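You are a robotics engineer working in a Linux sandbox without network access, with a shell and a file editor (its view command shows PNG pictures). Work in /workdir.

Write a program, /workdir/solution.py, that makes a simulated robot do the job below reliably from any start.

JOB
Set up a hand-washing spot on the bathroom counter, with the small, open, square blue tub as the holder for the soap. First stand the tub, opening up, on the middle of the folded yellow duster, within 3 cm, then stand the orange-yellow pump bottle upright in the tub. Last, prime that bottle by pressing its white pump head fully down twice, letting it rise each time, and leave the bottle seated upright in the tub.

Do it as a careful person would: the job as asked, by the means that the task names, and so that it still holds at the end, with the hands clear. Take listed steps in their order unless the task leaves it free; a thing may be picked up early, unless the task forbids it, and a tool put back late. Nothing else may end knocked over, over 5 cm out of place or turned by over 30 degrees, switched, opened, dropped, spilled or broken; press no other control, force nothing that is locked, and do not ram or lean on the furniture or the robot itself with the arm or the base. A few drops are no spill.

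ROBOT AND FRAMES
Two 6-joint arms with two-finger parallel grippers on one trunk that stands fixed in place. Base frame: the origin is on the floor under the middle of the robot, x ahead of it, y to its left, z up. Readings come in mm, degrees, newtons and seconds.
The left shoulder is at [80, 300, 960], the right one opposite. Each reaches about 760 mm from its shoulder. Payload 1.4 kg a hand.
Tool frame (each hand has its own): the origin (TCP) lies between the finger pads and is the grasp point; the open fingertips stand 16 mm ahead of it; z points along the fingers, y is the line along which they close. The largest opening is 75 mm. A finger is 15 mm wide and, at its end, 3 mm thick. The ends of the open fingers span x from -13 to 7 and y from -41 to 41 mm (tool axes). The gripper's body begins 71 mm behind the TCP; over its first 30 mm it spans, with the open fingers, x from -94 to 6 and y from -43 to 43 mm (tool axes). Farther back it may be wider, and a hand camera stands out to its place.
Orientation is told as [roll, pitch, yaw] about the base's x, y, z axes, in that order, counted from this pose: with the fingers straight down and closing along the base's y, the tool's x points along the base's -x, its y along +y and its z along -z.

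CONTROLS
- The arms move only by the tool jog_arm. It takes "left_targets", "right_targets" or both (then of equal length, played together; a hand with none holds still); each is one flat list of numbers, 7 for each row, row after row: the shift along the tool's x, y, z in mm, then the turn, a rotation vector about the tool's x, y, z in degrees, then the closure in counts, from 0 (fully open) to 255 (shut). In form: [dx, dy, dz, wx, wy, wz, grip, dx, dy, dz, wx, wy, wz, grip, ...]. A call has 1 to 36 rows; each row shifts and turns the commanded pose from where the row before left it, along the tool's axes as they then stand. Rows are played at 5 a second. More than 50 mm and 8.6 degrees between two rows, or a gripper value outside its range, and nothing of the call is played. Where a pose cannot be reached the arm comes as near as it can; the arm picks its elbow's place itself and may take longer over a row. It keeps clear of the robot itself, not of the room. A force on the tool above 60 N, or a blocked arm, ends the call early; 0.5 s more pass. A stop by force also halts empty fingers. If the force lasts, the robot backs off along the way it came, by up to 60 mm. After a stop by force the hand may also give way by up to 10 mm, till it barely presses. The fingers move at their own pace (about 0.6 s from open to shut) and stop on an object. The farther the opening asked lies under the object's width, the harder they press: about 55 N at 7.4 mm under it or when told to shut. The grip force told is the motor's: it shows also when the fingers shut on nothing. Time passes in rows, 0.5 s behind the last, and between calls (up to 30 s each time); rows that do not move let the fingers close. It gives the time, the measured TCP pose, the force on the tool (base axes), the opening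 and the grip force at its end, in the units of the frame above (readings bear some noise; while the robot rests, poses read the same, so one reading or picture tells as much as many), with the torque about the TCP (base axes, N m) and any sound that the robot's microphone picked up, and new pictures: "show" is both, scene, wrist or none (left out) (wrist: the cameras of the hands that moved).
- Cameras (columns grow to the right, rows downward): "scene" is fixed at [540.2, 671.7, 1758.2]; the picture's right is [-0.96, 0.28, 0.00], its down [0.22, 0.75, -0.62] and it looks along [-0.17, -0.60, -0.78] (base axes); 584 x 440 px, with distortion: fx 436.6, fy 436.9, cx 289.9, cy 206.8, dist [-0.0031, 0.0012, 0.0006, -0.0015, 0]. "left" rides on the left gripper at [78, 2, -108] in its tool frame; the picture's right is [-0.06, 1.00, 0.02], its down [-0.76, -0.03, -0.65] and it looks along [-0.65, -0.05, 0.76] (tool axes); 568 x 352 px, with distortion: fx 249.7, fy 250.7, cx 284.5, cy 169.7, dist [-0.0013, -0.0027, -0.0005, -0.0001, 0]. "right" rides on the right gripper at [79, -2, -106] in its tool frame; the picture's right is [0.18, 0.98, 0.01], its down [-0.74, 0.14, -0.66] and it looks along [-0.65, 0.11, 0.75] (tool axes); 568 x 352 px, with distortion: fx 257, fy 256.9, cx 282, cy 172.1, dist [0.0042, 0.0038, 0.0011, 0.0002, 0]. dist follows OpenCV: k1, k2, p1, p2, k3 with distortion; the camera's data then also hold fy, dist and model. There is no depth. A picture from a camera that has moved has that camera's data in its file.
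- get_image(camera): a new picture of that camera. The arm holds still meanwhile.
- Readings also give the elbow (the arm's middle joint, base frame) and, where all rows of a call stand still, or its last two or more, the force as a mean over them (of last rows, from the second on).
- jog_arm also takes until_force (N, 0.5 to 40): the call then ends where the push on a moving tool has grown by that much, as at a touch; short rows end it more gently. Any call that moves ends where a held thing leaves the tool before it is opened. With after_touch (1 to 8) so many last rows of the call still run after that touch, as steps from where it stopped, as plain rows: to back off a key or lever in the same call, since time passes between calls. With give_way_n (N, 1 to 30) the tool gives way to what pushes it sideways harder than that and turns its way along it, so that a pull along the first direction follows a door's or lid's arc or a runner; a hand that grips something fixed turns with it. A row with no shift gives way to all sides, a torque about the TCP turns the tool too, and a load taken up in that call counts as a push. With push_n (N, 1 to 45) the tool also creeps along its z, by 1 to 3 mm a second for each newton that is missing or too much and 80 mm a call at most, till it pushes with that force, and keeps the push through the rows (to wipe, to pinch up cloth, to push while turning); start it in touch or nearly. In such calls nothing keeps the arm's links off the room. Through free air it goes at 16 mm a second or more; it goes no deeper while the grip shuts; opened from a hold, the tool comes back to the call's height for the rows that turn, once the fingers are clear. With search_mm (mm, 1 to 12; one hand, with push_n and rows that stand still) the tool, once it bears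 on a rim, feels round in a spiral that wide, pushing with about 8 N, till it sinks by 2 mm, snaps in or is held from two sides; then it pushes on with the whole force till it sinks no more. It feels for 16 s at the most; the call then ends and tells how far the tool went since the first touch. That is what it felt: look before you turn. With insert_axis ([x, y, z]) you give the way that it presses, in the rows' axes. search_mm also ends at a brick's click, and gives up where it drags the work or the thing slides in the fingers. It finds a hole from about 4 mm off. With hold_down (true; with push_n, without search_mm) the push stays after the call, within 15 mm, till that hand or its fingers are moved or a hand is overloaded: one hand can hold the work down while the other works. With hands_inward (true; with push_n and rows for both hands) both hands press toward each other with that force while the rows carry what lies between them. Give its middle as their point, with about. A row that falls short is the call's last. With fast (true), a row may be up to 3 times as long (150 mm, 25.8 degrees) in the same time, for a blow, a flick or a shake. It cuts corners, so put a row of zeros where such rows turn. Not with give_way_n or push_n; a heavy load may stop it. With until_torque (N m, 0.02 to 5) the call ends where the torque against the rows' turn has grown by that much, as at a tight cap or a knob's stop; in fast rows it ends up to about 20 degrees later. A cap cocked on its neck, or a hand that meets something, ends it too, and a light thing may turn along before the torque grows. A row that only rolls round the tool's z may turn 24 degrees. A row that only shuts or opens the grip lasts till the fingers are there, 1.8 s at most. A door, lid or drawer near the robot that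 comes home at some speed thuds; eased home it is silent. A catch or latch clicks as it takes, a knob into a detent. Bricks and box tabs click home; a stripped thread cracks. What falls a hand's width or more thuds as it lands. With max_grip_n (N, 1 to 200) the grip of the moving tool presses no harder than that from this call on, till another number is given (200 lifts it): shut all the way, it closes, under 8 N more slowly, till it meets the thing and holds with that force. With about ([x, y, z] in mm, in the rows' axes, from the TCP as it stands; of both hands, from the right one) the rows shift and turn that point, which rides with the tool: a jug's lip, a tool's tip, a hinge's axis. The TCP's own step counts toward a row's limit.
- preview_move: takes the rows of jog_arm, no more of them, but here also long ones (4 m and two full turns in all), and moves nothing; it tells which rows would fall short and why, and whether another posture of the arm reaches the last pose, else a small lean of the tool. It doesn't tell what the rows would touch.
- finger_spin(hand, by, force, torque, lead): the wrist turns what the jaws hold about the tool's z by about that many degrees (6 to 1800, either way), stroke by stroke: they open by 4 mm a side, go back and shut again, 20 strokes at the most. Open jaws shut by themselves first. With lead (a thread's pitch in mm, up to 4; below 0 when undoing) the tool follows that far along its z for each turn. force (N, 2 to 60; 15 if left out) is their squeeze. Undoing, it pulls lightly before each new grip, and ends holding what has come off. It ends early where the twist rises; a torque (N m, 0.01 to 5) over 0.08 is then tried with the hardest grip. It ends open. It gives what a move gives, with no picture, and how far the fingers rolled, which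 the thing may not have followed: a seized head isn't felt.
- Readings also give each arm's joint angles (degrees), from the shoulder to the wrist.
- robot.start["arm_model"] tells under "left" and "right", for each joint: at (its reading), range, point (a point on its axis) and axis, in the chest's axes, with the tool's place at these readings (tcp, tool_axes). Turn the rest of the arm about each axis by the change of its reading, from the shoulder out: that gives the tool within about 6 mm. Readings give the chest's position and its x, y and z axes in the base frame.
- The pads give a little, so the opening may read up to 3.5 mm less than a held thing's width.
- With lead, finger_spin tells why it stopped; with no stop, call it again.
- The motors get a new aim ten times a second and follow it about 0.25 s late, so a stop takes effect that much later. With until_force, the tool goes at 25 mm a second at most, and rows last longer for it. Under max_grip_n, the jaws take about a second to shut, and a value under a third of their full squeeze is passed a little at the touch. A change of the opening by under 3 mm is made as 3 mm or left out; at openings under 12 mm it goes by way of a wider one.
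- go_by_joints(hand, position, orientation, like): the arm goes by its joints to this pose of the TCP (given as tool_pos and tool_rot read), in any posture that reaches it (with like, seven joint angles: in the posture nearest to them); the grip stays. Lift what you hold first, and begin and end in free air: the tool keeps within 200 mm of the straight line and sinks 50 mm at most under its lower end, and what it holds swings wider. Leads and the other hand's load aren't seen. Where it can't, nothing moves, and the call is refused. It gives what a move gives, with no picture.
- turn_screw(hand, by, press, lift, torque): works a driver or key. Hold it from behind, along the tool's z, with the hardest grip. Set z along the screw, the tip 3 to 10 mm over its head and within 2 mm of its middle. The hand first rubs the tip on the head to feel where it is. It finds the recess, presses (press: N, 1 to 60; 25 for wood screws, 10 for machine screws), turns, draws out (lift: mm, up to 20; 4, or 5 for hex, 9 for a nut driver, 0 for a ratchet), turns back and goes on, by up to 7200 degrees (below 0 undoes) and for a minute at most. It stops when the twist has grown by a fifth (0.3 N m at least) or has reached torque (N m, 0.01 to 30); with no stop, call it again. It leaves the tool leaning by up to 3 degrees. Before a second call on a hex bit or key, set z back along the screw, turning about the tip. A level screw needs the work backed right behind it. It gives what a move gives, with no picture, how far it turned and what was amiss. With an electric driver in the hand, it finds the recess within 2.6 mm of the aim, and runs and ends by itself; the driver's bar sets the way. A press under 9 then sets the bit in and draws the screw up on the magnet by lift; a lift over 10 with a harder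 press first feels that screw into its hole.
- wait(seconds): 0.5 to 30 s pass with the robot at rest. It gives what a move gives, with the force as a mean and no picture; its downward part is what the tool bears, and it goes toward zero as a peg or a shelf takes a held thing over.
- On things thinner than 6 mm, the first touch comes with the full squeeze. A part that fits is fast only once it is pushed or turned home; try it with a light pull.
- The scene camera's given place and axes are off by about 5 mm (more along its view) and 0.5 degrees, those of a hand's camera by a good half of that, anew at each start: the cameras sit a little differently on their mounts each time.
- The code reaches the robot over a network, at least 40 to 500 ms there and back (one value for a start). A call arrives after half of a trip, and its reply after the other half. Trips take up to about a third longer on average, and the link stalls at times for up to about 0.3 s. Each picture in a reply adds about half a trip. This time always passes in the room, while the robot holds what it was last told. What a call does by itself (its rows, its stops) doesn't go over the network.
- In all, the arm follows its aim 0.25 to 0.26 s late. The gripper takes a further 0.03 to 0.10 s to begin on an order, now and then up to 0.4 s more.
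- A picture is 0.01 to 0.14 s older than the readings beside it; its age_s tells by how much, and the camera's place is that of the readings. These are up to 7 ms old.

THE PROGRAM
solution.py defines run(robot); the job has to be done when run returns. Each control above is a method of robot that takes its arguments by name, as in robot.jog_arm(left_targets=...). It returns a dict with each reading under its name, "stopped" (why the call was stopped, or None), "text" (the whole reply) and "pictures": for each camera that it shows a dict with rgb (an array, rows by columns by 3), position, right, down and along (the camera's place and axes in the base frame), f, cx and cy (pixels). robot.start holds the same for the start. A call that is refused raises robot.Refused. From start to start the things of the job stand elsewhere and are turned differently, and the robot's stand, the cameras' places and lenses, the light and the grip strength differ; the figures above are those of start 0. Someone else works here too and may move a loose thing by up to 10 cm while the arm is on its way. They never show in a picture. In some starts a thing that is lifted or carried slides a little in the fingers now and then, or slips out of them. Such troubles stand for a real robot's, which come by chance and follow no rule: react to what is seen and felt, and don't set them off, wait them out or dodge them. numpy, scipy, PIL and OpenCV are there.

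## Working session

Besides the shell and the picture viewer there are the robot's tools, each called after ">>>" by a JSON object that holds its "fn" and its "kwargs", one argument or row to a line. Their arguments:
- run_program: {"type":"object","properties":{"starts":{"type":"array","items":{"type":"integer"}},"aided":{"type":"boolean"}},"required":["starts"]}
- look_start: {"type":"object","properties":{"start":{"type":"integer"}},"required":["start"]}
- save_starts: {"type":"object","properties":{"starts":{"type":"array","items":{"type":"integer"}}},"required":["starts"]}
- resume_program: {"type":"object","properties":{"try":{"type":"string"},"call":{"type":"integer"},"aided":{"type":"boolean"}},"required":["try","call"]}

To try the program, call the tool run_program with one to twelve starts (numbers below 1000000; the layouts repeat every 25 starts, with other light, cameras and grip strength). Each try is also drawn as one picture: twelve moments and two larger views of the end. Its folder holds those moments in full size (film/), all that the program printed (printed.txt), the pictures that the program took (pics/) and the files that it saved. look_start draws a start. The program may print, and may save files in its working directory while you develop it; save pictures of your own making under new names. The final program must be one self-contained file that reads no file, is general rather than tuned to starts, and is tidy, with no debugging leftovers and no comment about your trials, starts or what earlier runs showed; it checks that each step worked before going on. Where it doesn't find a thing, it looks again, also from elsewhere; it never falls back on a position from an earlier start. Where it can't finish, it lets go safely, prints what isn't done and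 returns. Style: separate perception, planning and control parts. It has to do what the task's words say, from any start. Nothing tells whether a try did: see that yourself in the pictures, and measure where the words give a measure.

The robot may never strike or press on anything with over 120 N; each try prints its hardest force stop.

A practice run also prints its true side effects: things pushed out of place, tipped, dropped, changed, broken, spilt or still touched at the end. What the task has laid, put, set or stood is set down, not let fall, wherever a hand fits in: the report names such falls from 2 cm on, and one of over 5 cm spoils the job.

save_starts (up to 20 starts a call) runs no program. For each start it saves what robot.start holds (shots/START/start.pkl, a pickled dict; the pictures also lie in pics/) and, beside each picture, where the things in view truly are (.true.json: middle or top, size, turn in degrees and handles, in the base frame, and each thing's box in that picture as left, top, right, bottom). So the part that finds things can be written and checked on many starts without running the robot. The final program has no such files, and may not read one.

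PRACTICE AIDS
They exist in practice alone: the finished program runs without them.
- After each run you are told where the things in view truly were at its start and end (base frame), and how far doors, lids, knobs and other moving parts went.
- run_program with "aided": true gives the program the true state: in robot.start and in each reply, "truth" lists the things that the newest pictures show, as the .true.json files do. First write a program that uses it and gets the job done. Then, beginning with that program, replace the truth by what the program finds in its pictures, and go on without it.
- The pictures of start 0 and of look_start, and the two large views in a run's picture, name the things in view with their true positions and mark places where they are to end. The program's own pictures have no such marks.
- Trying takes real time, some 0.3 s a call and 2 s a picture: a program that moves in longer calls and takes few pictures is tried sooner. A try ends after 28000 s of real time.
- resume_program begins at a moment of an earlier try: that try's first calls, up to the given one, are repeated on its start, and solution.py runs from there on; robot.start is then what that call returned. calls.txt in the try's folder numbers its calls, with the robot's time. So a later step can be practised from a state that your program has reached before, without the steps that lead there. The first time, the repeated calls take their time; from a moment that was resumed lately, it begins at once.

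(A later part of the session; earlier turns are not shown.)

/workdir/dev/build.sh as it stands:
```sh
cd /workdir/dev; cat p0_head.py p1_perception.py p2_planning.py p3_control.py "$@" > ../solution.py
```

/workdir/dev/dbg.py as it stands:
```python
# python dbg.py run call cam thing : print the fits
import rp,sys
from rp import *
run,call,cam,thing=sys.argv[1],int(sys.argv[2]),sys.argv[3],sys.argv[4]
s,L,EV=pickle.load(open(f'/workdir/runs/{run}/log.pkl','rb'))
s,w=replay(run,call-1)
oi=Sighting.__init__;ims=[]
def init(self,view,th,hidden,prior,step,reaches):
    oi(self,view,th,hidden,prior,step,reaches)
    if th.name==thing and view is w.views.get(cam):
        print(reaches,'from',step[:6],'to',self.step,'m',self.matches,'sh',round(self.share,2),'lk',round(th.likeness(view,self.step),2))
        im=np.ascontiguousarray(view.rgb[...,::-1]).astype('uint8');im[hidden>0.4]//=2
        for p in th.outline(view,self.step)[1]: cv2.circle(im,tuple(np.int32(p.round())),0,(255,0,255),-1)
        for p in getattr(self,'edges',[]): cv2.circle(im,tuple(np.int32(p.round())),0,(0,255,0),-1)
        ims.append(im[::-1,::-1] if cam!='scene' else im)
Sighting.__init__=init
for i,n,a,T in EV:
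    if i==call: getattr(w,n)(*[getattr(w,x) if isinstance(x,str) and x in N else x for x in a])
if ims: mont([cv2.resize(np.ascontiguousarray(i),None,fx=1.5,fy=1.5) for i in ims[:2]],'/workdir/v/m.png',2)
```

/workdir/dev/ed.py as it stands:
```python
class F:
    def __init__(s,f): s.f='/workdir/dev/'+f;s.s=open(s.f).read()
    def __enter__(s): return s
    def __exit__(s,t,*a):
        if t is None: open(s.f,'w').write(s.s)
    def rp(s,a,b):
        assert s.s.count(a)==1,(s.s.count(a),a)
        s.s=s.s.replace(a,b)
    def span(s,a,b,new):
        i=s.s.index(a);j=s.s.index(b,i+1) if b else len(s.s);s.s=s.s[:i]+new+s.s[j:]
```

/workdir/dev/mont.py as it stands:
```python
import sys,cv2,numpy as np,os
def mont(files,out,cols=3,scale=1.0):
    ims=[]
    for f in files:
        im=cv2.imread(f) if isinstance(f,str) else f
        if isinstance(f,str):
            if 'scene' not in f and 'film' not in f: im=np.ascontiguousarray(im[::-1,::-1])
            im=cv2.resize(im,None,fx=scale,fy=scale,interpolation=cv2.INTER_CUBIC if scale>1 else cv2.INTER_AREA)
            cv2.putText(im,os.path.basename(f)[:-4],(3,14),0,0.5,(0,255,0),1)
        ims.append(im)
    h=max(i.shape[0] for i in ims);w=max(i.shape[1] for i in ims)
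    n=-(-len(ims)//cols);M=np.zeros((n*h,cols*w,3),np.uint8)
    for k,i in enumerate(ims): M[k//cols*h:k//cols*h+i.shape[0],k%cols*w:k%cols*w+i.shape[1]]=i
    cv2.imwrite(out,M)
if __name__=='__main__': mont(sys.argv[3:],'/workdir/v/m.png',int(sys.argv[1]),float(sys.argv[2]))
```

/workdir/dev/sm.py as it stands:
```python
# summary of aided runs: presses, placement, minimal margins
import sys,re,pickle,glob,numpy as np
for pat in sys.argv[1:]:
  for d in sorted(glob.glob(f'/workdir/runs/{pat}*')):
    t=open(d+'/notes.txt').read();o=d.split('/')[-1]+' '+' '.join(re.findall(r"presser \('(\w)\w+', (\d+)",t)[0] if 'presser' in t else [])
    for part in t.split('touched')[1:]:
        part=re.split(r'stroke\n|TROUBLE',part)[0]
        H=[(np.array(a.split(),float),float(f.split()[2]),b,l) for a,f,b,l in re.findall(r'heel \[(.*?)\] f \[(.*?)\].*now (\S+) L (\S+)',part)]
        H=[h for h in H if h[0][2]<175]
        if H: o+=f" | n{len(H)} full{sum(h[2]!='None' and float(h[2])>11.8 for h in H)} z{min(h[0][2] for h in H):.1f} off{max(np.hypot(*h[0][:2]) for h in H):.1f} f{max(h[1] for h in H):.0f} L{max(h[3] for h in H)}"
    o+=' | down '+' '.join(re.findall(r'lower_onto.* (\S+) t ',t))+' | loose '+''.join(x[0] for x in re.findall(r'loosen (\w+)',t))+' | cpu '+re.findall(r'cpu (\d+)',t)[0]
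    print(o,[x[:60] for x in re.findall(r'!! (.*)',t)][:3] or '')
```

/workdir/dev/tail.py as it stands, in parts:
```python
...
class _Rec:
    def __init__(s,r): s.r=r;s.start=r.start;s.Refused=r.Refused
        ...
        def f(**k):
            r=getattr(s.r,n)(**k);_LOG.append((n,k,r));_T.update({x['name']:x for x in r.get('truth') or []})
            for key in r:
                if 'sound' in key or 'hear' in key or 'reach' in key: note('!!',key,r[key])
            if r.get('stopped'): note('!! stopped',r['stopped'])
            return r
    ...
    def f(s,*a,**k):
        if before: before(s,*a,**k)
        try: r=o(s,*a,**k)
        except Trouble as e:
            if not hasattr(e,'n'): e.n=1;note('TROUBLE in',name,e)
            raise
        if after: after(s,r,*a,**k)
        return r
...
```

```bash
cd /workdir/dev; cat mkx.py x_tail.py | head -60; sed -n 72,80p /workdir/runs/018_start59/calls.txt | cut -c1-150
```

```text
import pickle,sys
s,L,EV=pickle.load(open(f'../runs/{sys.argv[2]}/log.pkl','rb'))
S={k:s[k] for k in('arm_model','chest position','chest axes')}
open('x_tail.py','w').write(f'S={S!r}\n'+'''
np.set_printoptions(precision=1, suppress=True, linewidth=250)
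PT=HEEL['left']
class X:
    def __init__(s,robot):
        s.robot=robot;s.K=Kinematics(S,'left');s.told=s.touch=s.aim=tool_reading(robot.start,'left');s.r=robot.start;s.g=0
    def play(s,aims,tag='',**o):
        rows=[];last=s.aim
        for a in aims: rows+=[*Pose().step_to(last.inverse()@a).tolist(),s.g];last=a
        try: r=s.r=s.robot.jog_arm(left_targets=rows,show='wrist',**o)
        except s.robot.Refused as e: print(tag,e);return
        s.aim=last;s.told=tool_reading(r,'left')
        T={x['name']:x for x in r['truth']};b=T.get('hand wash pump bottle',{})
        print(tag,r['time_s'],s.told(PT)-s.touch(PT),'rot %.1f err %.0f'%(s.touch.step_to(s.told)[4],length(s.told.step_to(s.aim)[3:])),r['left_wrist_force'],T.get('hand wash pump bottle pump',{}).get('now'),b.get('tilt'),(r['stopped'] or '')[:250])
        if r['stopped']: s.aim=s.told
        return r
    def wound(s,F,dz): return s.K.forward(s.K.wound_up(s.K.inverse(s.touch.shifted(-dz*UP)),-F*UP,PT))[0]
'''+open(sys.argv[1]).read())
S={'arm_model': {'left': {'at': [-0.26, 26.62, 0.0, 93.15, 60.33, 90.44, -0.31], 'range': [[-148.0, 173.0], [-88.0, 118.0], [0.0, 0.0], [2.0, 175.0], [-88.0, 88.0], [2.0, 178.0], [-118.0, 118.0]], 'point': [[60.0, 300.0, -40.9], [80.0, 300.1, 0.0], [80.0, 300.1, 0.0], [198.3, 300.6, 236.0], [440.8, 301.7, 166.4], [480.1, 301.9, 92.4], [440.5, 302.0, 57.1]], 'axis': [[0.0, 0.0, -1.0], [-0.0045, 1.0, 0.0], [0.0, 0.0, 0.0], [-0.0045, 1.0, 0.0], [-0.0045, 1.0, 0.0], [1.0, 0.0045, -0.0019], [0.0019, -0.0076, 1.0]], 'slides': [False, False, False, False, False, False, False], 'tcp': [396.3, 303.0, -73.8], 'tool_axes': [[-1.0, 0.001, 0.0019], [0.001, 1.0, 0.0076], [-0.0019, 0.0076, -1.0]]}, 'right': {'at': [0.32, 7.93, 0.0, 118.38, 53.61, 90.32, -0.32], 'range': [[-148.0, 173.0],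 [-88.0, 118.0], [0.0, 0.0], [2.0, 175.0], [-88.0, 88.0], [2.0, 178.0], [-118.0, 118.0]], 'point': [[60.0, -300.0, -40.9], [80.0, -299.9, 0.0], [80.0, -299.9, 0.0], [116.4, -299.7, 261.5], [349.4, -298.4, 164.7], [389.0, -298.2, 90.8], [349.5, -298.6, 55.4]], 'axis': [[0.0, 0.0, 1.0], [-0.0055, 1.0, 0.0], [0.0, 0.0, 0.0], [-0.0055, 1.0, 0.0], [-0.0055, 1.0, 0.0], [-1.0, -0.0055, -0.0013], [0.0014, -0.0056, -1.0]], 'slides': [False, False, False, False, False, False, False], 'tcp': [305.7, -299.8, -75.6], 'tool_axes': [[-0.9999, -0.011, -0.0013], [-0.011, 0.9999, -0.0056], [0.0014, -0.0056, -1.0]]}}, 'chest position': [0.1, -0.1, 960.0], 'chest axes': [[1.0, 0.0, 0.0], [0.0, 1.0, 0.0], [0.0, 0.0, 1.0]]}

np.set_printoptions(precision=1, suppress=True, linewidth=250)
PT=HEEL['left']
class X:
    def __init__(s,robot):
        s.robot=robot;s.K=Kinematics(S,'left');s.told=s.touch=s.aim=tool_reading(robot.start,'left');s.r=robot.start;s.g=0
    def play(s,aims,tag='',**o):
        rows=[];last=s.aim
        for a in aims: rows+=[*Pose().step_to(last.inverse()@a).tolist(),s.g];last=a
        try: r=s.r=s.robot.jog_arm(left_targets=rows,show='wrist',**o)
        except s.robot.Refused as e: print(tag,e);return
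        s.aim=last;s.told=tool_reading(r,'left')
        T={x['name']:x for x in r['truth']};b=T.get('hand wash pump bottle',{})
        print(tag,r['time_s'],s.told(PT)-s.touch(PT),'rot %.1f err %.0f'%(s.touch.step_to(s.told)[4],length(s.told.step_to(s.aim)[3:])),r['left_wrist_force'],T.get('hand wash pump bottle pump',{}).get('now'),b.get('tilt'),(r['stopped'] or '')[:250])
        if r['stopped']: s.aim=s.told
        return r
    def wound(s,F,dz): return s.K.forward(s.K.wound_up(s.K.inverse(s.touch.shifted(-dz*UP)),-F*UP,PT))[0]
def run(robot):
    x=X(robot)
    for o in (dict(fast=True),dict(give_way_n=30),dict(push_n=1)):
        print(o)
        x.play(between(x.aim,x.wound(28,22),8,3),28)
        for F in (32,36,40,44):
            if 'push_n' in o: o=dict(push_n=F,insert_axis=(-UP@x.aim.rot).tolist())
            r=x.play(between(x.aim,x.wound(F,x.touch(PT)[2]-x.told(PT)[2]),8,3),F,**o)
            if r is None or r['stopped']: break
        x.play(between(x.aim,x.touch,12,3),'back',fast=True)
72 92.6 s get_image
73 92.9 s get_image
74 97.8 s jog_arm
75 98.0 s get_image
76 98.3 s get_image
77 98.6 s get_image
78 102.1 s jog_arm
79 102.3 s get_image
80 102.7 s get_image
```

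```bash
cd /workdir/dev; cat > e14.py <<'E'
from ed import F
S=open('x_tail.py').readline()
with F('tail.py') as f:
    f.rp('''    def __init__(s,r): s.r=r;s.start=r.start;s.Refused=r.Refused
''','''    def __init__(s,r):
        s.r=r;s.start=dict(r.start);s.Refused=r.Refused
        if len(s.start.get('pictures') or {})<3: s.start['pictures']={c:r.get_image(camera=c)['pictures'][c] for c in('scene','left','right')}
        if 'arm_model' not in s.start: s.start.update(_S)
''')
    f.rp('class _Rec:','_'+S+'class _Rec:')
E
python e14.py; sh build.sh tail.py
```

```text
(no output)
```

>>> {"fn": "resume_program", "kwargs": {
  "try": "018_start59",
  "call": 74,
  "aided": true
}}

```text
start 59: the program ran to its end; ended at 103 s after 5 calls; force stops 0; side effects: none; picture: runs/019_start59/film.png
truly, at the start (base frame, mm): detergent cup middle [550.0, -159.0, 915.0], turned -120.0 degrees; folded duster middle [472.0, 324.0, 897.0]; hand wash pump bottle middle [536.0, 66.0, 955.0], turned -124.0 degrees; washer cup top [550.0, -159.0, 891.0], turned -120.0 degrees; hand wash pump bottle pump middle [531.0, 69.0, 1051.0], slid to -0.0 (shut 0.0, open 12.0); spectacles middle [648.0, 320.0, 908.0], turned -86.0 degrees; silver bangle middle [656.0, 177.0, 891.0], turned 9.0 degrees; pill dish middle [623.0, 52.0, 893.0], turned -36.0 degrees; dental retainer middle [648.0, 466.0, 892.0], turned 4.0 degrees; ultrasonic cleaner start button middle [708.0, 279.0, 934.0], slid to -0.0 (shut 0.0, open 3.0); counter top right drawer middle [655.0, -481.0, 718.0], slid to 0.0 (shut 0.0, open 391.0); counter left door middle [420.0, 284.0, 475.0], turned to 0.0 degrees (shut 0.0, open 105.0)
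truly, at the end (base frame, mm): detergent cup middle [511.0, 151.0, 920.0], turned -103.0 degrees; folded duster middle [472.0, 324.0, 897.0]; hand wash pump bottle middle [536.0, 65.0, 955.0], turned -124.0 degrees; washer cup top [511.0, 154.0, 897.0], turned -103.0 degrees; hand wash pump bottle pump middle [532.0, 68.0, 1051.0], slid to -0.0 (shut 0.0, open 12.0)
truly, parts that move: hand wash pump bottle pump slides from 0 (shut) to 12 (open) mm: -0 at the start, -0 to -0 on the way, -0 at the end; ultrasonic cleaner start button slides from 0 (shut) to 3 (open) mm: -0 at the start, -0 to -0 on the way, -0 at the end; counter top right drawer slides from 0 (shut) to 391 (open) mm: 0 at the start, 0 to 0 on the way, 0 at the end; counter left door turns from 0 (shut) to 105 (open) degrees: 0 at the start, 0 to 0 on the way, 0 at the end; facial steamer switch slides from 0 (shut) to 12 (open) mm: 0 at the start, 0 to 0 on the way, 0 at the end; hair dryer switch slides from 0 (shut) to 18 (open) mm: 0 at the start, 0 to 0 on the way, 0 at the end; ultrasonic cleaner lid turns from 0 (shut) to 98 (open) degrees: -0 at the start, -0 to -0 on the way, -0 at the end
no clear way for the left hand x14 / Not done: stand the tub on the duster; stand the bottle in the tub; press the pump twice x1
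```

>>> {"fn": "run_program", "kwargs": {
  "starts": [59,64,75,76,77,78],
  "aided": true
}}

```text
start 59: the program ran to its end; ended at 182 s after 167 calls; force stops 0; side effects: none; picture: runs/020_start59/film.png
truly, at the start (base frame, mm): detergent cup middle [550.0, -159.0, 915.0], turned -120.0 degrees; folded duster middle [472.0, 324.0, 897.0]; hand wash pump bottle middle [536.0, 66.0, 955.0], turned -124.0 degrees; washer cup top [550.0, -159.0, 891.0], turned -120.0 degrees; hand wash pump bottle pump middle [531.0, 69.0, 1051.0], slid to -0.0 (shut 0.0, open 12.0); spectacles middle [648.0, 320.0, 908.0], turned -86.0 degrees; silver bangle middle [656.0, 177.0, 891.0], turned 9.0 degrees; pill dish middle [623.0, 52.0, 893.0], turned -36.0 degrees; dental retainer middle [648.0, 466.0, 892.0], turned 4.0 degrees; ultrasonic cleaner start button middle [708.0, 279.0, 934.0], slid to -0.0 (shut 0.0, open 3.0); counter top right drawer middle [655.0, -481.0, 718.0], slid to 0.0 (shut 0.0, open 391.0); counter left door middle [420.0, 284.0, 475.0], turned to 0.0 degrees (shut 0.0, open 105.0)
truly, at the end (base frame, mm): detergent cup middle [474.0, 327.0, 927.0], turned -86.0 degrees; folded duster middle [472.0, 324.0, 896.0]; hand wash pump bottle middle [472.0, 323.0, 971.0], turned -98.0 degrees; washer cup top [474.0, 327.0, 903.0], turned -86.0 degrees; hand wash pump bottle pump middle [466.0, 324.0, 1067.0], slid to -0.0 (shut 0.0, open 12.0); spectacles middle [648.0, 320.0, 908.0], turned -86.0 degrees; dental retainer middle [648.0, 466.0, 892.0], turned 4.0 degrees
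truly, parts that move: hand wash pump bottle pump slides from 0 (shut) to 12 (open) mm: -0 at the start, -0 to 12 on the way, -0 at the end; ultrasonic cleaner start button slides from 0 (shut) to 3 (open) mm: -0 at the start, -0 to -0 on the way, -0 at the end; counter top right drawer slides from 0 (shut) to 391 (open) mm: 0 at the start, 0 to 0 on the way, 0 at the end; counter left door turns from 0 (shut) to 105 (open) degrees: 0 at the start, 0 to 0 on the way, 0 at the end; hair dryer switch slides from 0 (shut) to 18 (open) mm: 0 at the start, 0 to 0 on the way, 0 at the end; facial steamer switch slides from 0 (shut) to 12 (open) mm: 0 at the start, 0 to 0 on the way, 0 at the end; ultrasonic cleaner lid turns from 0 (shut) to 98 (open) degrees: -0 at the start, -0 to -0 on the way, -0 at the end; ultraviolet steriliser start button slides from 0 (shut) to 3 (open) mm: -0 at the start, -0 to -0 on the way, -0 at the end
Done. x1

start 64: the program ran to its end; ended at 178 s after 180 calls; force stops 0; side effects: none; picture: runs/020_start64/film.png
truly, at the start (base frame, mm): detergent cup middle [546.0, -213.0, 904.0], turned 168.0 degrees; folded duster middle [442.0, 311.0, 886.0]; hand wash pump bottle middle [550.0, 49.0, 944.0], turned -109.0 degrees; hand wash pump bottle pump middle [545.0, 50.0, 1040.0], slid to -0.0 (shut 0.0, open 12.0); spectacles middle [631.0, 288.0, 897.0], turned -89.0 degrees; dental retainer middle [602.0, 451.0, 881.0], turned 30.0 degrees; rinsing cup middle [578.0, -37.0, 914.0], turned -36.0 degrees; silver bangle middle [649.0, 143.0, 880.0], turned 1.0 degrees; ultrasonic cleaner start button middle [689.0, 244.0, 923.0], slid to -0.0 (shut 0.0, open 3.0); counter top right drawer middle [598.0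, -513.0, 707.0], slid to 0.0 (shut 0.0, open 391.0); tablet middle [642.0, 54.0, 882.0], turned 1.0 degrees; tablet middle [631.0, 31.0, 882.0], turned -107.0 degrees; pill dish middle [642.0, 41.0, 882.0], turned 1.0 degrees; counter left door middle [401.0, 263.0, 464.0], turned to 0.0 degrees (shut 0.0, open 105.0); toothbrush middle [618.0, 597.0, 884.0], turned -91.0 degrees; tablet middle [654.0, 33.0, 882.0], turned 109.0 degrees
truly, at the end (base frame, mm): detergent cup middle [445.0, 311.0, 916.0], turned -88.0 degrees; folded duster middle [442.0, 311.0, 885.0]; hand wash pump bottle middle [447.0, 314.0, 961.0], turned -80.0 degrees; washer cup top [445.0, 311.0, 893.0], turned -88.0 degrees; hand wash pump bottle pump middle [441.0, 314.0, 1056.0], slid to -0.0 (shut 0.0, open 12.0); dental retainer middle [602.0, 451.0, 881.0], turned 30.0 degrees; spectacles middle [631.0, 288.0, 897.0], turned -89.0 degrees; toothbrush middle [618.0, 597.0, 884.0], turned -91.0 degrees
truly, parts that move: hand wash pump bottle pump slides from 0 (shut) to 12 (open) mm: -0 at the start, -0 to 12 on the way, -0 at the end; ultrasonic cleaner start button slides from 0 (shut) to 3 (open) mm: -0 at the start, -0 to -0 on the way, -0 at the end; counter top right drawer slides from 0 (shut) to 391 (open) mm: 0 at the start, 0 to 0 on the way, 0 at the end; counter left door turns from 0 (shut) to 105 (open) degrees: 0 at the start, 0 to 0 on the way, 0 at the end; facial steamer switch slides from 0 (shut) to 12 (open) mm: 0 at the start, 0 to 0 on the way, 0 at the end; straightener jaw turns from 0 (shut) to 10 (open) degrees: -0 at the start, -0 to -0 on the way, -0 at the end; hair dryer switch slides from 0 (shut) to 18 (open) mm: 0 at the start, 0 to 0 on the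 way, 0 at the end; ultrasonic cleaner lid turns from 0 (shut) to 98 (open) degrees: -0 at the start, -0 to -0 on the way, -0 at the end
Done. x1

start 75: the program ran to its end; ended at 190 s after 215 calls; force stops 0; side effects: none; picture: runs/020_start75/film.png
truly, at the start (base frame, mm): detergent cup middle [473.0, -276.0, 906.0], turned 122.0 degrees; folded duster middle [488.0, 288.0, 888.0]; hand wash pump bottle middle [537.0, 19.0, 946.0], turned -59.0 degrees; washer cup top [473.0, -276.0, 882.0], turned 122.0 degrees; hand wash pump bottle pump middle [532.0, 16.0, 1042.0], slid to -0.0 (shut 0.0, open 12.0); spectacles middle [657.0, 226.0, 899.0], turned -107.0 degrees; dental retainer middle [666.0, 403.0, 883.0], turned -12.0 degrees; tablet middle [608.0, -20.0, 884.0], turned -123.0 degrees; counter top right drawer middle [579.0, -560.0, 709.0], slid to 0.0 (shut 0.0, open 391.0); tablet middle [631.0, -24.0, 884.0], turned 93.0 degrees; pill dish middle [622.0, -13.0, 884.0], turned -15.0 degrees; rinsing cup middle [706.0, -135.0, 916.0], turned -50.0 degrees; tablet middle [625.0, -1.0, 884.0], turned -15.0 degrees; silver bangle middle [690.0, 89.0, 882.0], turned -4.0 degrees; ultrasonic cleaner start button middle [739.0, 186.0, 925.0], slid to -0.0 (shut 0.0, open 3.0)
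truly, at the end (base frame, mm): detergent cup middle [490.0, 286.0, 918.0], turned -179.0 degrees; folded duster middle [488.0, 288.0, 886.0]; hand wash pump bottle middle [489.0, 281.0, 963.0], turned -30.0 degrees; washer cup top [490.0, 286.0, 895.0], turned -179.0 degrees; hand wash pump bottle pump middle [486.0, 276.0, 1058.0], slid to -0.0 (shut 0.0, open 12.0); dental retainer middle [666.0, 403.0, 883.0], turned -12.0 degrees; spectacles middle [657.0, 226.0, 899.0], turned -107.0 degrees
truly, parts that move: hand wash pump bottle pump slides from 0 (shut) to 12 (open) mm: -0 at the start, -0 to 12 on the way, -0 at the end; counter top right drawer slides from 0 (shut) to 391 (open) mm: 0 at the start, 0 to 0 on the way, 0 at the end; ultrasonic cleaner start button slides from 0 (shut) to 3 (open) mm: -0 at the start, -0 to -0 on the way, -0 at the end; hair dryer switch slides from 0 (shut) to 18 (open) mm: 0 at the start, 0 to 0 on the way, 0 at the end; straightener jaw turns from 0 (shut) to 10 (open) degrees: -0 at the start, -0 to -0 on the way, -0 at the end; facial steamer switch slides from 0 (shut) to 12 (open) mm: 0 at the start, 0 to 0 on the way, 0 at the end; ultrasonic cleaner lid turns from 0 (shut) to 98 (open) degrees: -0 at the start, -0 to -0 on the way, -0 at the end; ultraviolet steriliser start button slides from 0 (shut) to 3 (open) mm: -0 at the start, -0 to -0 on the way, -0 at the end
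the tub is not where it was x1 / Done. x1

start 76: the program ran to its end; ended at 224 s after 197 calls; force stops 0; side effects: none; picture: runs/020_start76/film.png
truly, at the start (base frame, mm): detergent cup middle [584.0, -211.0, 899.0], turned -63.0 degrees; folded duster middle [479.0, 318.0, 881.0]; hand wash pump bottle middle [617.0, 157.0, 940.0], turned 111.0 degrees; hand wash pump bottle pump middle [622.0, 159.0, 1036.0], slid to -0.0 (shut 0.0, open 12.0); spectacles middle [647.0, 383.0, 893.0], turned -68.0 degrees; silver bangle middle [688.0, 225.0, 876.0], turned 12.0 degrees; dental retainer middle [637.0, 532.0, 876.0], turned -41.0 degrees; counter top right drawer middle [726.0, -428.0, 703.0], slid to 0.0 (shut 0.0, open 391.0); rinsing cup middle [715.0, -14.0, 909.0], turned -9.0 degrees; tablet middle [705.0, 140.0, 878.0], turned -17.0 degrees; pill dish middle [701.0, 128.0, 877.0], turned -17.0 degrees; ultrasonic cleaner start button middle [748.0, 333.0, 919.0], slid to -0.0 (shut 0.0, open 3.0); tablet middle [710.0, 117.0, 878.0], turned 91.0 degrees
truly, at the end (base frame, mm): detergent cup middle [482.0, 317.0, 912.0], turned 3.0 degrees; folded duster middle [479.0, 317.0, 880.0]; hand wash pump bottle middle [482.0, 320.0, 956.0], turned 107.0 degrees; washer cup top [482.0, 317.0, 888.0], turned 3.0 degrees; hand wash pump bottle pump middle [487.0, 322.0, 1052.0], slid to -0.0 (shut 0.0, open 12.0); spectacles middle [647.0, 383.0, 893.0], turned -68.0 degrees; dental retainer middle [637.0, 532.0, 876.0], turned -41.0 degrees; bath brush middle [424.0, -722.0, 1352.0], turned -174.0 degrees
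truly, parts that move: hand wash pump bottle pump slides from 0 (shut) to 12 (open) mm: -0 at the start, -0 to 12 on the way, -0 at the end; counter top right drawer slides from 0 (shut) to 391 (open) mm: 0 at the start, 0 to 0 on the way, 0 at the end; ultrasonic cleaner start button slides from 0 (shut) to 3 (open) mm: -0 at the start, -0 to -0 on the way, -0 at the end; straightener jaw turns from 0 (shut) to 10 (open) degrees: -0 at the start, -0 to -0 on the way, -0 at the end; hair dryer switch slides from 0 (shut) to 18 (open) mm: 0 at the start, 0 to 0 on the way, 0 at the end; facial steamer switch slides from 0 (shut) to 12 (open) mm: 0 at the start, 0 to 0 on the way, 0 at the end; ultrasonic cleaner lid turns from 0 (shut) to 98 (open) degrees: -0 at the start, -0 to -0 on the way, -0 at the end; ultraviolet steriliser start button slides from 0 (shut) to 3 (open) mm: -0 at the start, -0 to -0 on the way, -0 at the end
the tub is not where it was x1 / Done. x1

start 77: the program ran to its end; ended at 251 s after 241 calls; force stops 0; side effects: none; picture: runs/020_start77/film.png
truly, at the start (base frame, mm): detergent cup middle [526.0, -292.0, 904.0], turned 84.0 degrees; folded duster middle [451.0, 252.0, 886.0]; hand wash pump bottle middle [565.0, -55.0, 945.0], turned -152.0 degrees; hand wash pump bottle pump middle [562.0, -50.0, 1040.0], slid to -0.0 (shut 0.0, open 12.0); spectacles middle [644.0, 198.0, 897.0], turned -92.0 degrees; rinsing cup middle [640.0, -190.0, 914.0], turned -21.0 degrees; dental retainer middle [660.0, 343.0, 881.0], turned -2.0 degrees; silver bangle middle [598.0, 59.0, 881.0], turned 6.0 degrees; toothbrush middle [649.0, 508.0, 885.0], turned -94.0 degrees; ultrasonic cleaner start button middle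 [699.0, 151.0, 924.0], slid to -0.0 (shut 0.0, open 3.0); pill dish middle [637.0, -33.0, 882.0], turned -13.0 degrees; tablet middle [647.0, -43.0, 883.0], turned 95.0 degrees; hair dryer middle [713.0, -379.0, 914.0], turned -92.0 degrees; counter top right drawer middle [564.0, -599.0, 708.0], slid to 0.0 (shut 0.0, open 391.0); toothbrush middle [682.0, 517.0, 885.0], turned -90.0 degrees; ultraviolet steriliser start button middle [727.0, 420.0, 909.0], slid to -0.0 (shut 0.0, open 3.0)
truly, at the end (base frame, mm): detergent cup middle [454.0, 250.0, 916.0], turned 174.0 degrees; folded duster middle [450.0, 252.0, 885.0]; hand wash pump bottle middle [452.0, 252.0, 961.0], turned -81.0 degrees; washer cup top [454.0, 250.0, 893.0], turned 174.0 degrees; hand wash pump bottle pump middle [447.0, 252.0, 1057.0], slid to -0.0 (shut 0.0, open 12.0); dental retainer middle [660.0, 343.0, 881.0], turned -2.0 degrees; toothbrush middle [649.0, 508.0, 885.0], turned -94.0 degrees; spectacles middle [644.0, 198.0, 897.0], turned -92.0 degrees
truly, parts that move: hand wash pump bottle pump slides from 0 (shut) to 12 (open) mm: -0 at the start, -0 to 12 on the way, -0 at the end; ultrasonic cleaner start button slides from 0 (shut) to 3 (open) mm: -0 at the start, -0 to -0 on the way, -0 at the end; counter top right drawer slides from 0 (shut) to 391 (open) mm: 0 at the start, 0 to 0 on the way, 0 at the end; ultraviolet steriliser start button slides from 0 (shut) to 3 (open) mm: -0 at the start, -0 to -0 on the way, -0 at the end; facial steamer switch slides from 0 (shut) to 12 (open) mm: 0 at the start, 0 to 0 on the way, 0 at the end; straightener jaw turns from 0 (shut) to 10 (open) degrees: -0 at the start, -0 to -0 on the way, -0 at the end; hair dryer switch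 slides from 0 (shut) to 18 (open) mm: 0 at the start, 0 to 0 on the way, 0 at the end; counter right door turns from 0 (shut) to 105 (open) degrees: 0 at the start, 0 to 0 on the way, 0 at the end
stopped in row 8 (left hand): the held thing left the tool x1 / stopped in row 7 (left hand): the held thing left the tool x1 / Done. x1

start 78: the program ran to its end; ended at 257 s after 250 calls; force stops 0; side effects: none; picture: runs/020_start78/film.png
truly, at the start (base frame, mm): detergent cup middle [495.0, -160.0, 904.0], turned -2.0 degrees; folded duster middle [480.0, 325.0, 886.0]; hand wash pump bottle middle [525.0, 147.0, 944.0], turned -120.0 degrees; washer cup top [495.0, -160.0, 880.0], turned -2.0 degrees; hand wash pump bottle pump middle [521.0, 150.0, 1040.0], slid to -0.0 (shut 0.0, open 12.0); spectacles middle [623.0, 365.0, 897.0], turned -83.0 degrees; dental retainer middle [575.0, 517.0, 881.0], turned 27.0 degrees; silver bangle middle [673.0, 220.0, 880.0], turned 11.0 degrees; ultrasonic cleaner start button middle [685.0, 327.0, 923.0], slid to -0.0 (shut 0.0, open 3.0); tablet middle [631.0, 78.0, 882.0], turned 12.0 degrees; tablet middle [624.0, 53.0, 882.0], turned -96.0 degrees; pill dish middle [634.0, 65.0, 882.0], turned 12.0 degrees; tablet middle [647.0, 60.0, 882.0], turned 120.0 degrees; counter top right drawer middle [670.0, -435.0, 707.0], slid to 0.0 (shut 0.0, open 391.0); counter left door middle [397.0, 317.0, 464.0], turned to 0.0 degrees (shut 0.0, open 105.0); ultrasonic cleaner middle [739.0, 389.0, 929.0], turned -83.0 degrees
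truly, at the end (base frame, mm): detergent cup middle [482.0, 324.0, 916.0], turned 96.0 degrees; folded duster middle [480.0, 325.0, 885.0]; hand wash pump bottle middle [481.0, 322.0, 960.0], turned -108.0 degrees; washer cup top [482.0, 324.0, 892.0], turned 96.0 degrees; hand wash pump bottle pump middle [475.0, 324.0, 1056.0], slid to -0.0 (shut 0.0, open 12.0); dental retainer middle [575.0, 517.0, 881.0], turned 27.0 degrees; spectacles middle [623.0, 365.0, 897.0], turned -83.0 degrees; bath brush middle [370.0, -732.0, 1356.0], turned -173.0 degrees
truly, parts that move: hand wash pump bottle pump slides from 0 (shut) to 12 (open) mm: -0 at the start, -0 to 12 on the way, -0 at the end; ultrasonic cleaner start button slides from 0 (shut) to 3 (open) mm: -0 at the start, -0 to -0 on the way, -0 at the end; counter top right drawer slides from 0 (shut) to 391 (open) mm: 0 at the start, 0 to 0 on the way, 0 at the end; counter left door turns from 0 (shut) to 105 (open) degrees: 0 at the start, 0 to 0 on the way, 0 at the end; facial steamer switch slides from 0 (shut) to 12 (open) mm: 0 at the start, 0 to 0 on the way, 0 at the end; hair dryer switch slides from 0 (shut) to 18 (open) mm: 0 at the start, 0 to 0 on the way, 0 at the end; ultrasonic cleaner lid turns from 0 (shut) to 98 (open) degrees: -0 at the start, -0 to -0 on the way, -0 at the end; ultraviolet steriliser start button slides from 0 (shut) to 3 (open) mm: -0 at the start, -0 to -0 on the way, -0 at the end
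the tub is not where it was x1 / the bottle is not where it was x4 / Done. x1
```

```bash
cd /workdir/dev; head -12 ../runs/019_start59/notes.txt; python sm.py 020; grep -n -B7 -A1 "TROUBLE" ../runs/020_start78/notes.txt | cut -c1-190 | head -70
```

```text
[0]   see z871 | d s   [456 345 880] l0.0 | t s   [497 176 898] l0.0 | b s   [525  80 939] l0.0
[1] !! left hand out of reach, approached as far as the arm can row 5 (row 5: joint 4 at its end (1 is at the shoulder); short by 26.0 mm and 0.0 degrees)
[1]   move l [ 244.   396.7 1095.2] lag [0. 0. 0.] f [-0.9 -2.1 -2.8] w 75.0  t 100.8
[2] !! right hand out of reach, approached as far as the arm can row 5 (row 5: joint 4 at its end (1 is at the shoulder); short by 26.0 mm and 0.0 degrees)
[2]   move r [ 249.8 -399.9 1100.9] lag [0. 0. 0.] f [-0.9  3.1 -5.9] w 75.0  t 102.5
[2] recover
[2] park
[2] TROUBLE in route no clear way for the left hand
[2] PRINT Trying again: no clear way for the left hand
[2] recover
[2] park
[2] TROUBLE in route no clear way for the left hand
020_start59 l 30 | n4 full3 z158.2 off2.4 f20 L2 | n4 full3 z158.3 off2.9 f17 L1 | down -1.7 0.4 -3.1 | loose  | cpu 9 
020_start64 l 30 | n7 full3 z158.6 off2.3 f32 L1 | n7 full3 z158.1 off3.0 f32 L1 | down 0.5 -0.8 -2.6 | loose  | cpu 8 
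020_start75 l 30 | n8 full1 z158.1 off3.0 f36 L3 | n9 full2 z158.2 off2.9 f35 L1 | down -0.2 -3.0 -2.2 | loose t | cpu 11 
020_start76 l 30 | n9 full2 z158.2 off1.1 f39 L1 | n9 full2 z158.0 off1.6 f41 L2 | down 2.3 1.6 -1.6 | loose t | cpu 9 
020_start77 l 30 | n9 full2 z158.5 off2.8 f41 L1 | n9 full2 z158.1 off2.7 f41 L1 | down 3.7 1.2 -3.5 | loose  | cpu 11 ['stopped stopped in row 8 (left hand): the held thing left th', 'stopped stopped in row 7 (left hand): the held thing left th']
020_start78 l 30 | n8 full2 z158.0 off1.6 f37 L2 | n8 full2 z157.6 off3.4 f34 L1 | down 3.8 -0.8 -1.4 | loose tt | cpu 14 
9-[5] park
10-[5] transfer tub left -3 50 1 None 3
11-[5] pick
12-[5]   route [[335.0, 146.0, 1043.0], [423.0, -107.0, 991.0]]
13-[6]   move l [ 422.6 -106.9  994.1] lag [-0.7  0.1  3.3] f [-4.6 11.7 -3.8] w 75.1  t 13.0
14-[8]   loosen tub
15-[8]   see z879 | d s   [481 326 889] l0.0 e[1 1 3] L | t ls  [ 543 -131  907] l0.1 e[-8 -5  3] L0 | b ls  [526 150 947] l0.1 e[1 3 3] L0
16:[8] TROUBLE in pick the tub is not where it was
17-[8] PRINT Trying again: the tub is not where it was
--
93-[88]   move l [458.3 155.8 964.5] lag [-3.7 -0.9 -2.6] f [-2.4  1.8 -0.8] w 75.1  t 98.1
94-[89]   settle l [462.8 157.1 968. ] lag [-3.  -1.  -2.1] f [-3.5  0.  -0.8] w 75.1  t 99.0
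95-[91]   see z874 | d s   [479 326 884] l0.1 e[-1  1 -2] L | t s   [480 328 921] l1.1 e[-1  4 -1] L1 | b ls  [524 149 941] l0.2 e[-1  2 -3] L0
96-[92]   move l [520.3 148.6 960.5] lag [-3.5 -0.1  0.3] f [-6.4  2.5 -0.7] w 75.1  t 101.6
97-[93]   settle l [524.3 148.9 959.6] lag [-3.   0.1 -0.3] f [-5.1  1.7 -2.2] w 75.1  t 102.6
98-[95]   see z874 | d s   [479 326 884] l0.1 e[-1  1 -2] L | t s   [480 328 921] l1.1 e[-1  4 -1] L1 | b s   [524 149 942] l0.3 e[-1  2 -2] L0
99-[98]   see z875 | d rs  [479 326 884] l0.1 e[-1  1 -2] L | t rs  [480 328 921] l1.0 e[-1  4 -1] L1 | b rs  [524 149 941] l1.0 e[-1  2 -3] L0
100:[98] TROUBLE in pick the bottle is not where it was
101-[98] PRINT Trying again: the bottle is not where it was
--
113-[103]   route [[323.0, 281.0, 1080.0], [409.0, 164.0, 983.0]]
114-[104]   move l [409.2 162.8 986.9] lag [ 0.2 -1.1  4.5] f [-0.3  2.6  2. ] w 75.1  t 115.2
115-[106]   see z872 | d s   [478 325 882] l0.1 e[-2  0 -4] L | t ls  [480 327 919] l1.1 e[-1  3 -3] L1 | b ls  [523 148 938] l0.7 e[-2  1 -6] L0
116-[107]   move l [457.  157.1 961. ] lag [-3.9  0.8 -3.4] f [-5.1  1.7  0.5] w 75.1  t 117.6
117-[108]   settle l [461.3 156.1 965.7] lag [-3.7  0.8 -2.3] f [-3.5  1.2 -1. ] w 75.1  t 118.4
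118-[110]   see z872 | d s   [478 325 882] l0.1 e[-2  0 -4] L | t s   [480 327 919] l1.1 e[-1  3 -3] L1 | b s   [523 148 939] l0.8 e[-2  1 -5] L0
119-[113]   see z872 | d rs  [478 325 882] l0.1 e[-2  0 -4] L | t rs  [480 328 919] l1.1 e[-1  4 -3] L1 | b rs  [523 148 938] l1.2 e[-2  1 -6] L0
120:[113] TROUBLE in pick the bottle is not where it was
121-[113] PRINT Trying again: the bottle is not where it was
--
132-[117]   route [[321.0, 281.0, 1080.0], [408.0, 163.0, 979.0]]
133-[118]   move l [407.6 163.8 985.7] lag [-0.3  1.   6.2] f [0.1 1.3 2.7] w 75.1  t 128.3
134-[120]   see z870 | d s   [478 324 879] l0.1 e[-2 -1 -7] L | t ls  [479 327 916] l1.1 e[-2  3 -6] L1 | b ls  [522 147 936] l0.8 e[-3  0 -8] L0
135-[121]   move l [455.7 156.1 960.3] lag [-4.1  0.6 -1.7] f [-5.1  1.7 -1.1] w 75.1  t 130.8
136-[122]   settle l [459.  154.5 961.5] lag [-5.1 -0.1 -2.4] f [-3.8  1.6  0.2] w 75.1  t 131.6
137-[124]   see z870 | d s   [477 324 879] l0.1 e[-3 -1 -7] L | t s   [479 327 916] l1.1 e[-2  3 -6] L1 | b s   [521 147 936] l0.8 e[-4  0 -8] L0
138-[127]   see z870 | d rs  [477 324 879] l0.1 e[-3 -1 -7] L | t rs  [479 327 917] l1.1 e[-2  3 -5] L1 | b rs  [522 147 936] l1.2 e[-3  0 -8] L0
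139:[127] TROUBLE in pick the bottle is not where it was
140-[127] PRINT Trying again: the bottle is not where it was
--
151-[131]   route [[321.0, 281.0, 1079.0], [407.0, 162.0, 978.0]]
152-[132]   move l [407.4 163.6 981.7] lag [0.4 1.3 4.1] f [-1.9  2.8  2. ] w 75.1  t 141.4
153-[134]   see z868 | d s   [477 323 877] l0.1 e[-3 -2 -9] L | t ls  [478 326 914] l1.2 e[-3  2 -8] L1 | b ls  [521 146 934] l0.8 e[ -4  -1 -10] L0
154-[135]   move l [455.4 155.4 957.5] lag [-3.5  0.4 -2.3] f [-6.5  2.4 -1.6] w 75.1  t 143.8
155-[136]   settle l [459.7 154.8 960.9] lag [-3.1  0.5 -1.9] f [-2.4  1.5 -0.7] w 75.1  t 144.7
156-[138]   see z868 | d s   [477 323 877] l0.1 e[-3 -2 -9] L | t s   [478 326 914] l1.2 e[-3  2 -8] L1 | b s   [521 146 934] l0.8 e[ -4  -1 -10] L0
157-[141]   see z868 | d rs  [476 323 877] l0.1 e[-4 -2 -9] L | t rs  [478 326 914] l1.2 e[-3  2 -8] L1 | b rs  [521 146 934] l1.2 e[ -4  -1 -10] L0
158:[141] TROUBLE in pick the bottle is not where it was
159-[141] PRINT Trying again: the bottle is not where it was
```

```bash
cd /workdir/dev; grep -n -B7 -A10 "TROUBLE" ../runs/020_start77/notes.txt | cut -c1-190 | head -70
```

```text
80-[91]   see z879 | d s   [450 255 889] l0.1 e[-1  3  3] L | t s   [453 255 927] l0.5 e[-1  4  4] L0 | b ls  [561 -49 947] l0.2 e[-4  6  2] L0
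81-[92]   move l [558.1 -49.  970.7] lag [-3.1 -0.3  4.3] f [-7.   4.4 -2. ] w 74.8  t 96.1
82-[93]   settle l [561.1 -48.7 966. ] lag [-2.9 -0.5  3.8] f [-7.8  6.  -1.9] w 74.8  t 97.1
83-[95]   see z879 | d s   [450 255 889] l0.1 e[-1  3  3] L | t s   [453 254 927] l0.5 e[-1  3  4] L0 | b ls  [561 -48 947] l0.2 e[-4  7  2] L0
84-[97]   settle l [560.9 -47.7 963.3] lag [-1.6 -1.5  5.3] f [ 1.6 -0.4  1.8] w 74.8  t 99.4
85-[98]   grip l [561.3 -47.8 963.6] lag [-1.2 -1.6  5.6] f [-1.8  0.2  0.1] w 58.3 58.3 t 101.2
86-[99] !! stopped stopped in row 8 (left hand): the held thing left the tool; the commanded pose is now the measured one
87:[99] TROUBLE in move stopped in row 8 (left hand): the held thing left the tool
88-[99] PRINT Trying again: stopped in row 8 (left hand): the held thing left the tool
89-[99] recover
90-[100]   grip l [ 567.3  -53.2 1014.9] lag [0.  0.  0.1] f [1.4 0.8 0.3] w 22.7 22.7 t 105.5
91-[101]   grip l [ 567.3  -53.3 1015.1] lag [ 0.  -0.1  0.3] f [-1.1  1.2 -0.8] w 75.1 75.1 t 107.0
92-[102]   move l [ 473.8   12.1 1032.3] lag [ 2.  -0.9 -1.1] f [ 3.3 -2.3  1.4] w 75.1  t 109.8
93-[102] park
94-[102]   route [[359.0, 206.0, 1064.0], [245.0, 400.0, 1035.0]]
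95-[103]   move l [ 243.5  399.1 1033.3] lag [-1.4 -1.  -1.5] f [-0.7 -2.6 -1.7] w 75.1  t 114.0
96-[103] park
97-[106]   see z880 | d lrs [449 255 890] l0.1 e[-2  3  4] L | t lrs [451 255 928] l0.5 e[-3  4  5] L0 | b ls  [561 -48 948] l0.0 e[-5  8  3] L0
--
111-[119]   settle l [560.1 -47.6 967.4] lag [-3.  -0.5  3.8] f [-4.1  1.8  0.1] w 75.1  t 128.2
112-[120]   grip l [560.3 -47.2 967.4] lag [-2.7 -0.1  3.8] f [-5.2  2.3  0.9] w 57.5 57.5 t 129.5
113-[121]   move l [561.1 -48.4 996.7] lag [ -6.    3.7 -40.9] f [-0.7  1.2 -5.3] w 57.5  t 131.7
114-[123]   see z881 | d s   [448 255 891] l0.1 e[-3  3  5] L | t s   [451 255 929] l0.7 e[-3  4  6] L0 | b ls  [559 -49 978] l0.4 e[-7  9  6] L0
115-[123] put
116-[123]   route [[446.0, 257.0, 1096.0], [446.0, 257.0, 1066.0]]
117-[124] !! stopped stopped in row 7 (left hand): the held thing left the tool; the commanded pose is now the measured one
118:[124] TROUBLE in move stopped in row 7 (left hand): the held thing left the tool
119-[124] PRINT Trying again: stopped in row 7 (left hand): the held thing left the tool
120-[124] recover
121-[125]   grip l [ 526.9   50.6 1065.1] lag [0. 0. 0.] f [0.2 0.  0.3] w 0.0 0.0 t 136.1
122-[126]   grip l [ 527.    50.7 1065.1] lag [0.1 0.1 0. ] f [-1.9  0.3 -0.6] w 75.1 75.1 t 137.6
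123-[127]   move l [ 425.   100.3 1081.3] lag [ 3.4 -0.8  2.2] f [ 3.5 -2.1  2. ] w 75.1  t 140.4
124-[127] park
125-[127]   route [[335.0, 250.0, 1088.0], [245.0, 400.0, 1035.0]]
126-[128]   move l [ 243.7  398.2 1033.4] lag [-1.3 -1.9 -1.3] f [-0.9 -2.3 -3.8] w 75.1  t 143.9
127-[128] park
128-[131]   see z882 | d lrs [447 255 891] l0.1 e[-4  3  5] L | t lrs [450 255 929] l0.6 e[-4  4  6] L0 | b ls  [541 -35 950] l0.0 e[-6  7  5] L0
```

```bash
cd /workdir/dev; python dbg.py 020_start78 95 left bottle;  python dbg.py 020_start78 110 left bottle; python rp.py 020_start78:91lL,95lL,110lL
```

```text
(30, 20, 12, 8, 5, 3, 3) from [0. 0. 0. 0. 0. 0.] to [ 0.6 -1.4 -5.5 -0.5 -0.4  0.2 -0.5 -0.3  0.2] m 23 sh 0.43 lk 0.17
(5, 3, 3) from [0. 0. 0. 0. 0. 0.] to [-0.2 -1.3 -1.1 -0.3 -0.1  0.2 -0.1 -0.   0.1] m 22 sh 0.42 lk 0.16
(30, 20, 12, 8, 5, 3, 3) from [ 2.   5.5 -9.5  0.  -0.2 -0.1] to [26.4 -1.4  2.3 -1.  -0.3 -0.1 -0.7  0.4 -0.2] m 58 sh 0.92 lk 0.25
(30, 20, 12, 8, 5, 3, 3) from [0. 0. 0. 0. 0. 0.] to [ 9.8  0.4  0.1  0.5  0.8  0.9 -2.9  1.7 -0.5] m 28 sh 0.43 lk 0.36
(5, 3, 3) from [0. 0. 0. 0. 0. 0.] to [ 4.1 -3.1 -2.4 -0.1 -0.   0.8 -1.3  0.4 -0.1] m 15 sh 0.27 lk 0.37
(30, 20, 12, 8, 5, 3, 3) from [ 0.1  0.4 -0.   0.   0.   0. ] to [32.9 -6.8  5.9 -1.3 -0.5  0.3 -1.3  0.4 -0. ] m 79 sh 0.86 lk 0.27
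020_start78 91 z874 | d s   l0 e[-1  1 -2] | t s   l1 e[-1  4 -1] | b ls  l0 e[-1  2 -3]
020_start78 95 z874 | d s   l0 e[-1  1 -2] | t s   l1 e[-1  4 -1] | b s   l0 e[-1  2 -2]
020_start78 110 z872 | d s   l0 e[-2  0 -4] | t s   l1 e[-1  3 -3] | b s   l1 e[-2  1 -5]
```

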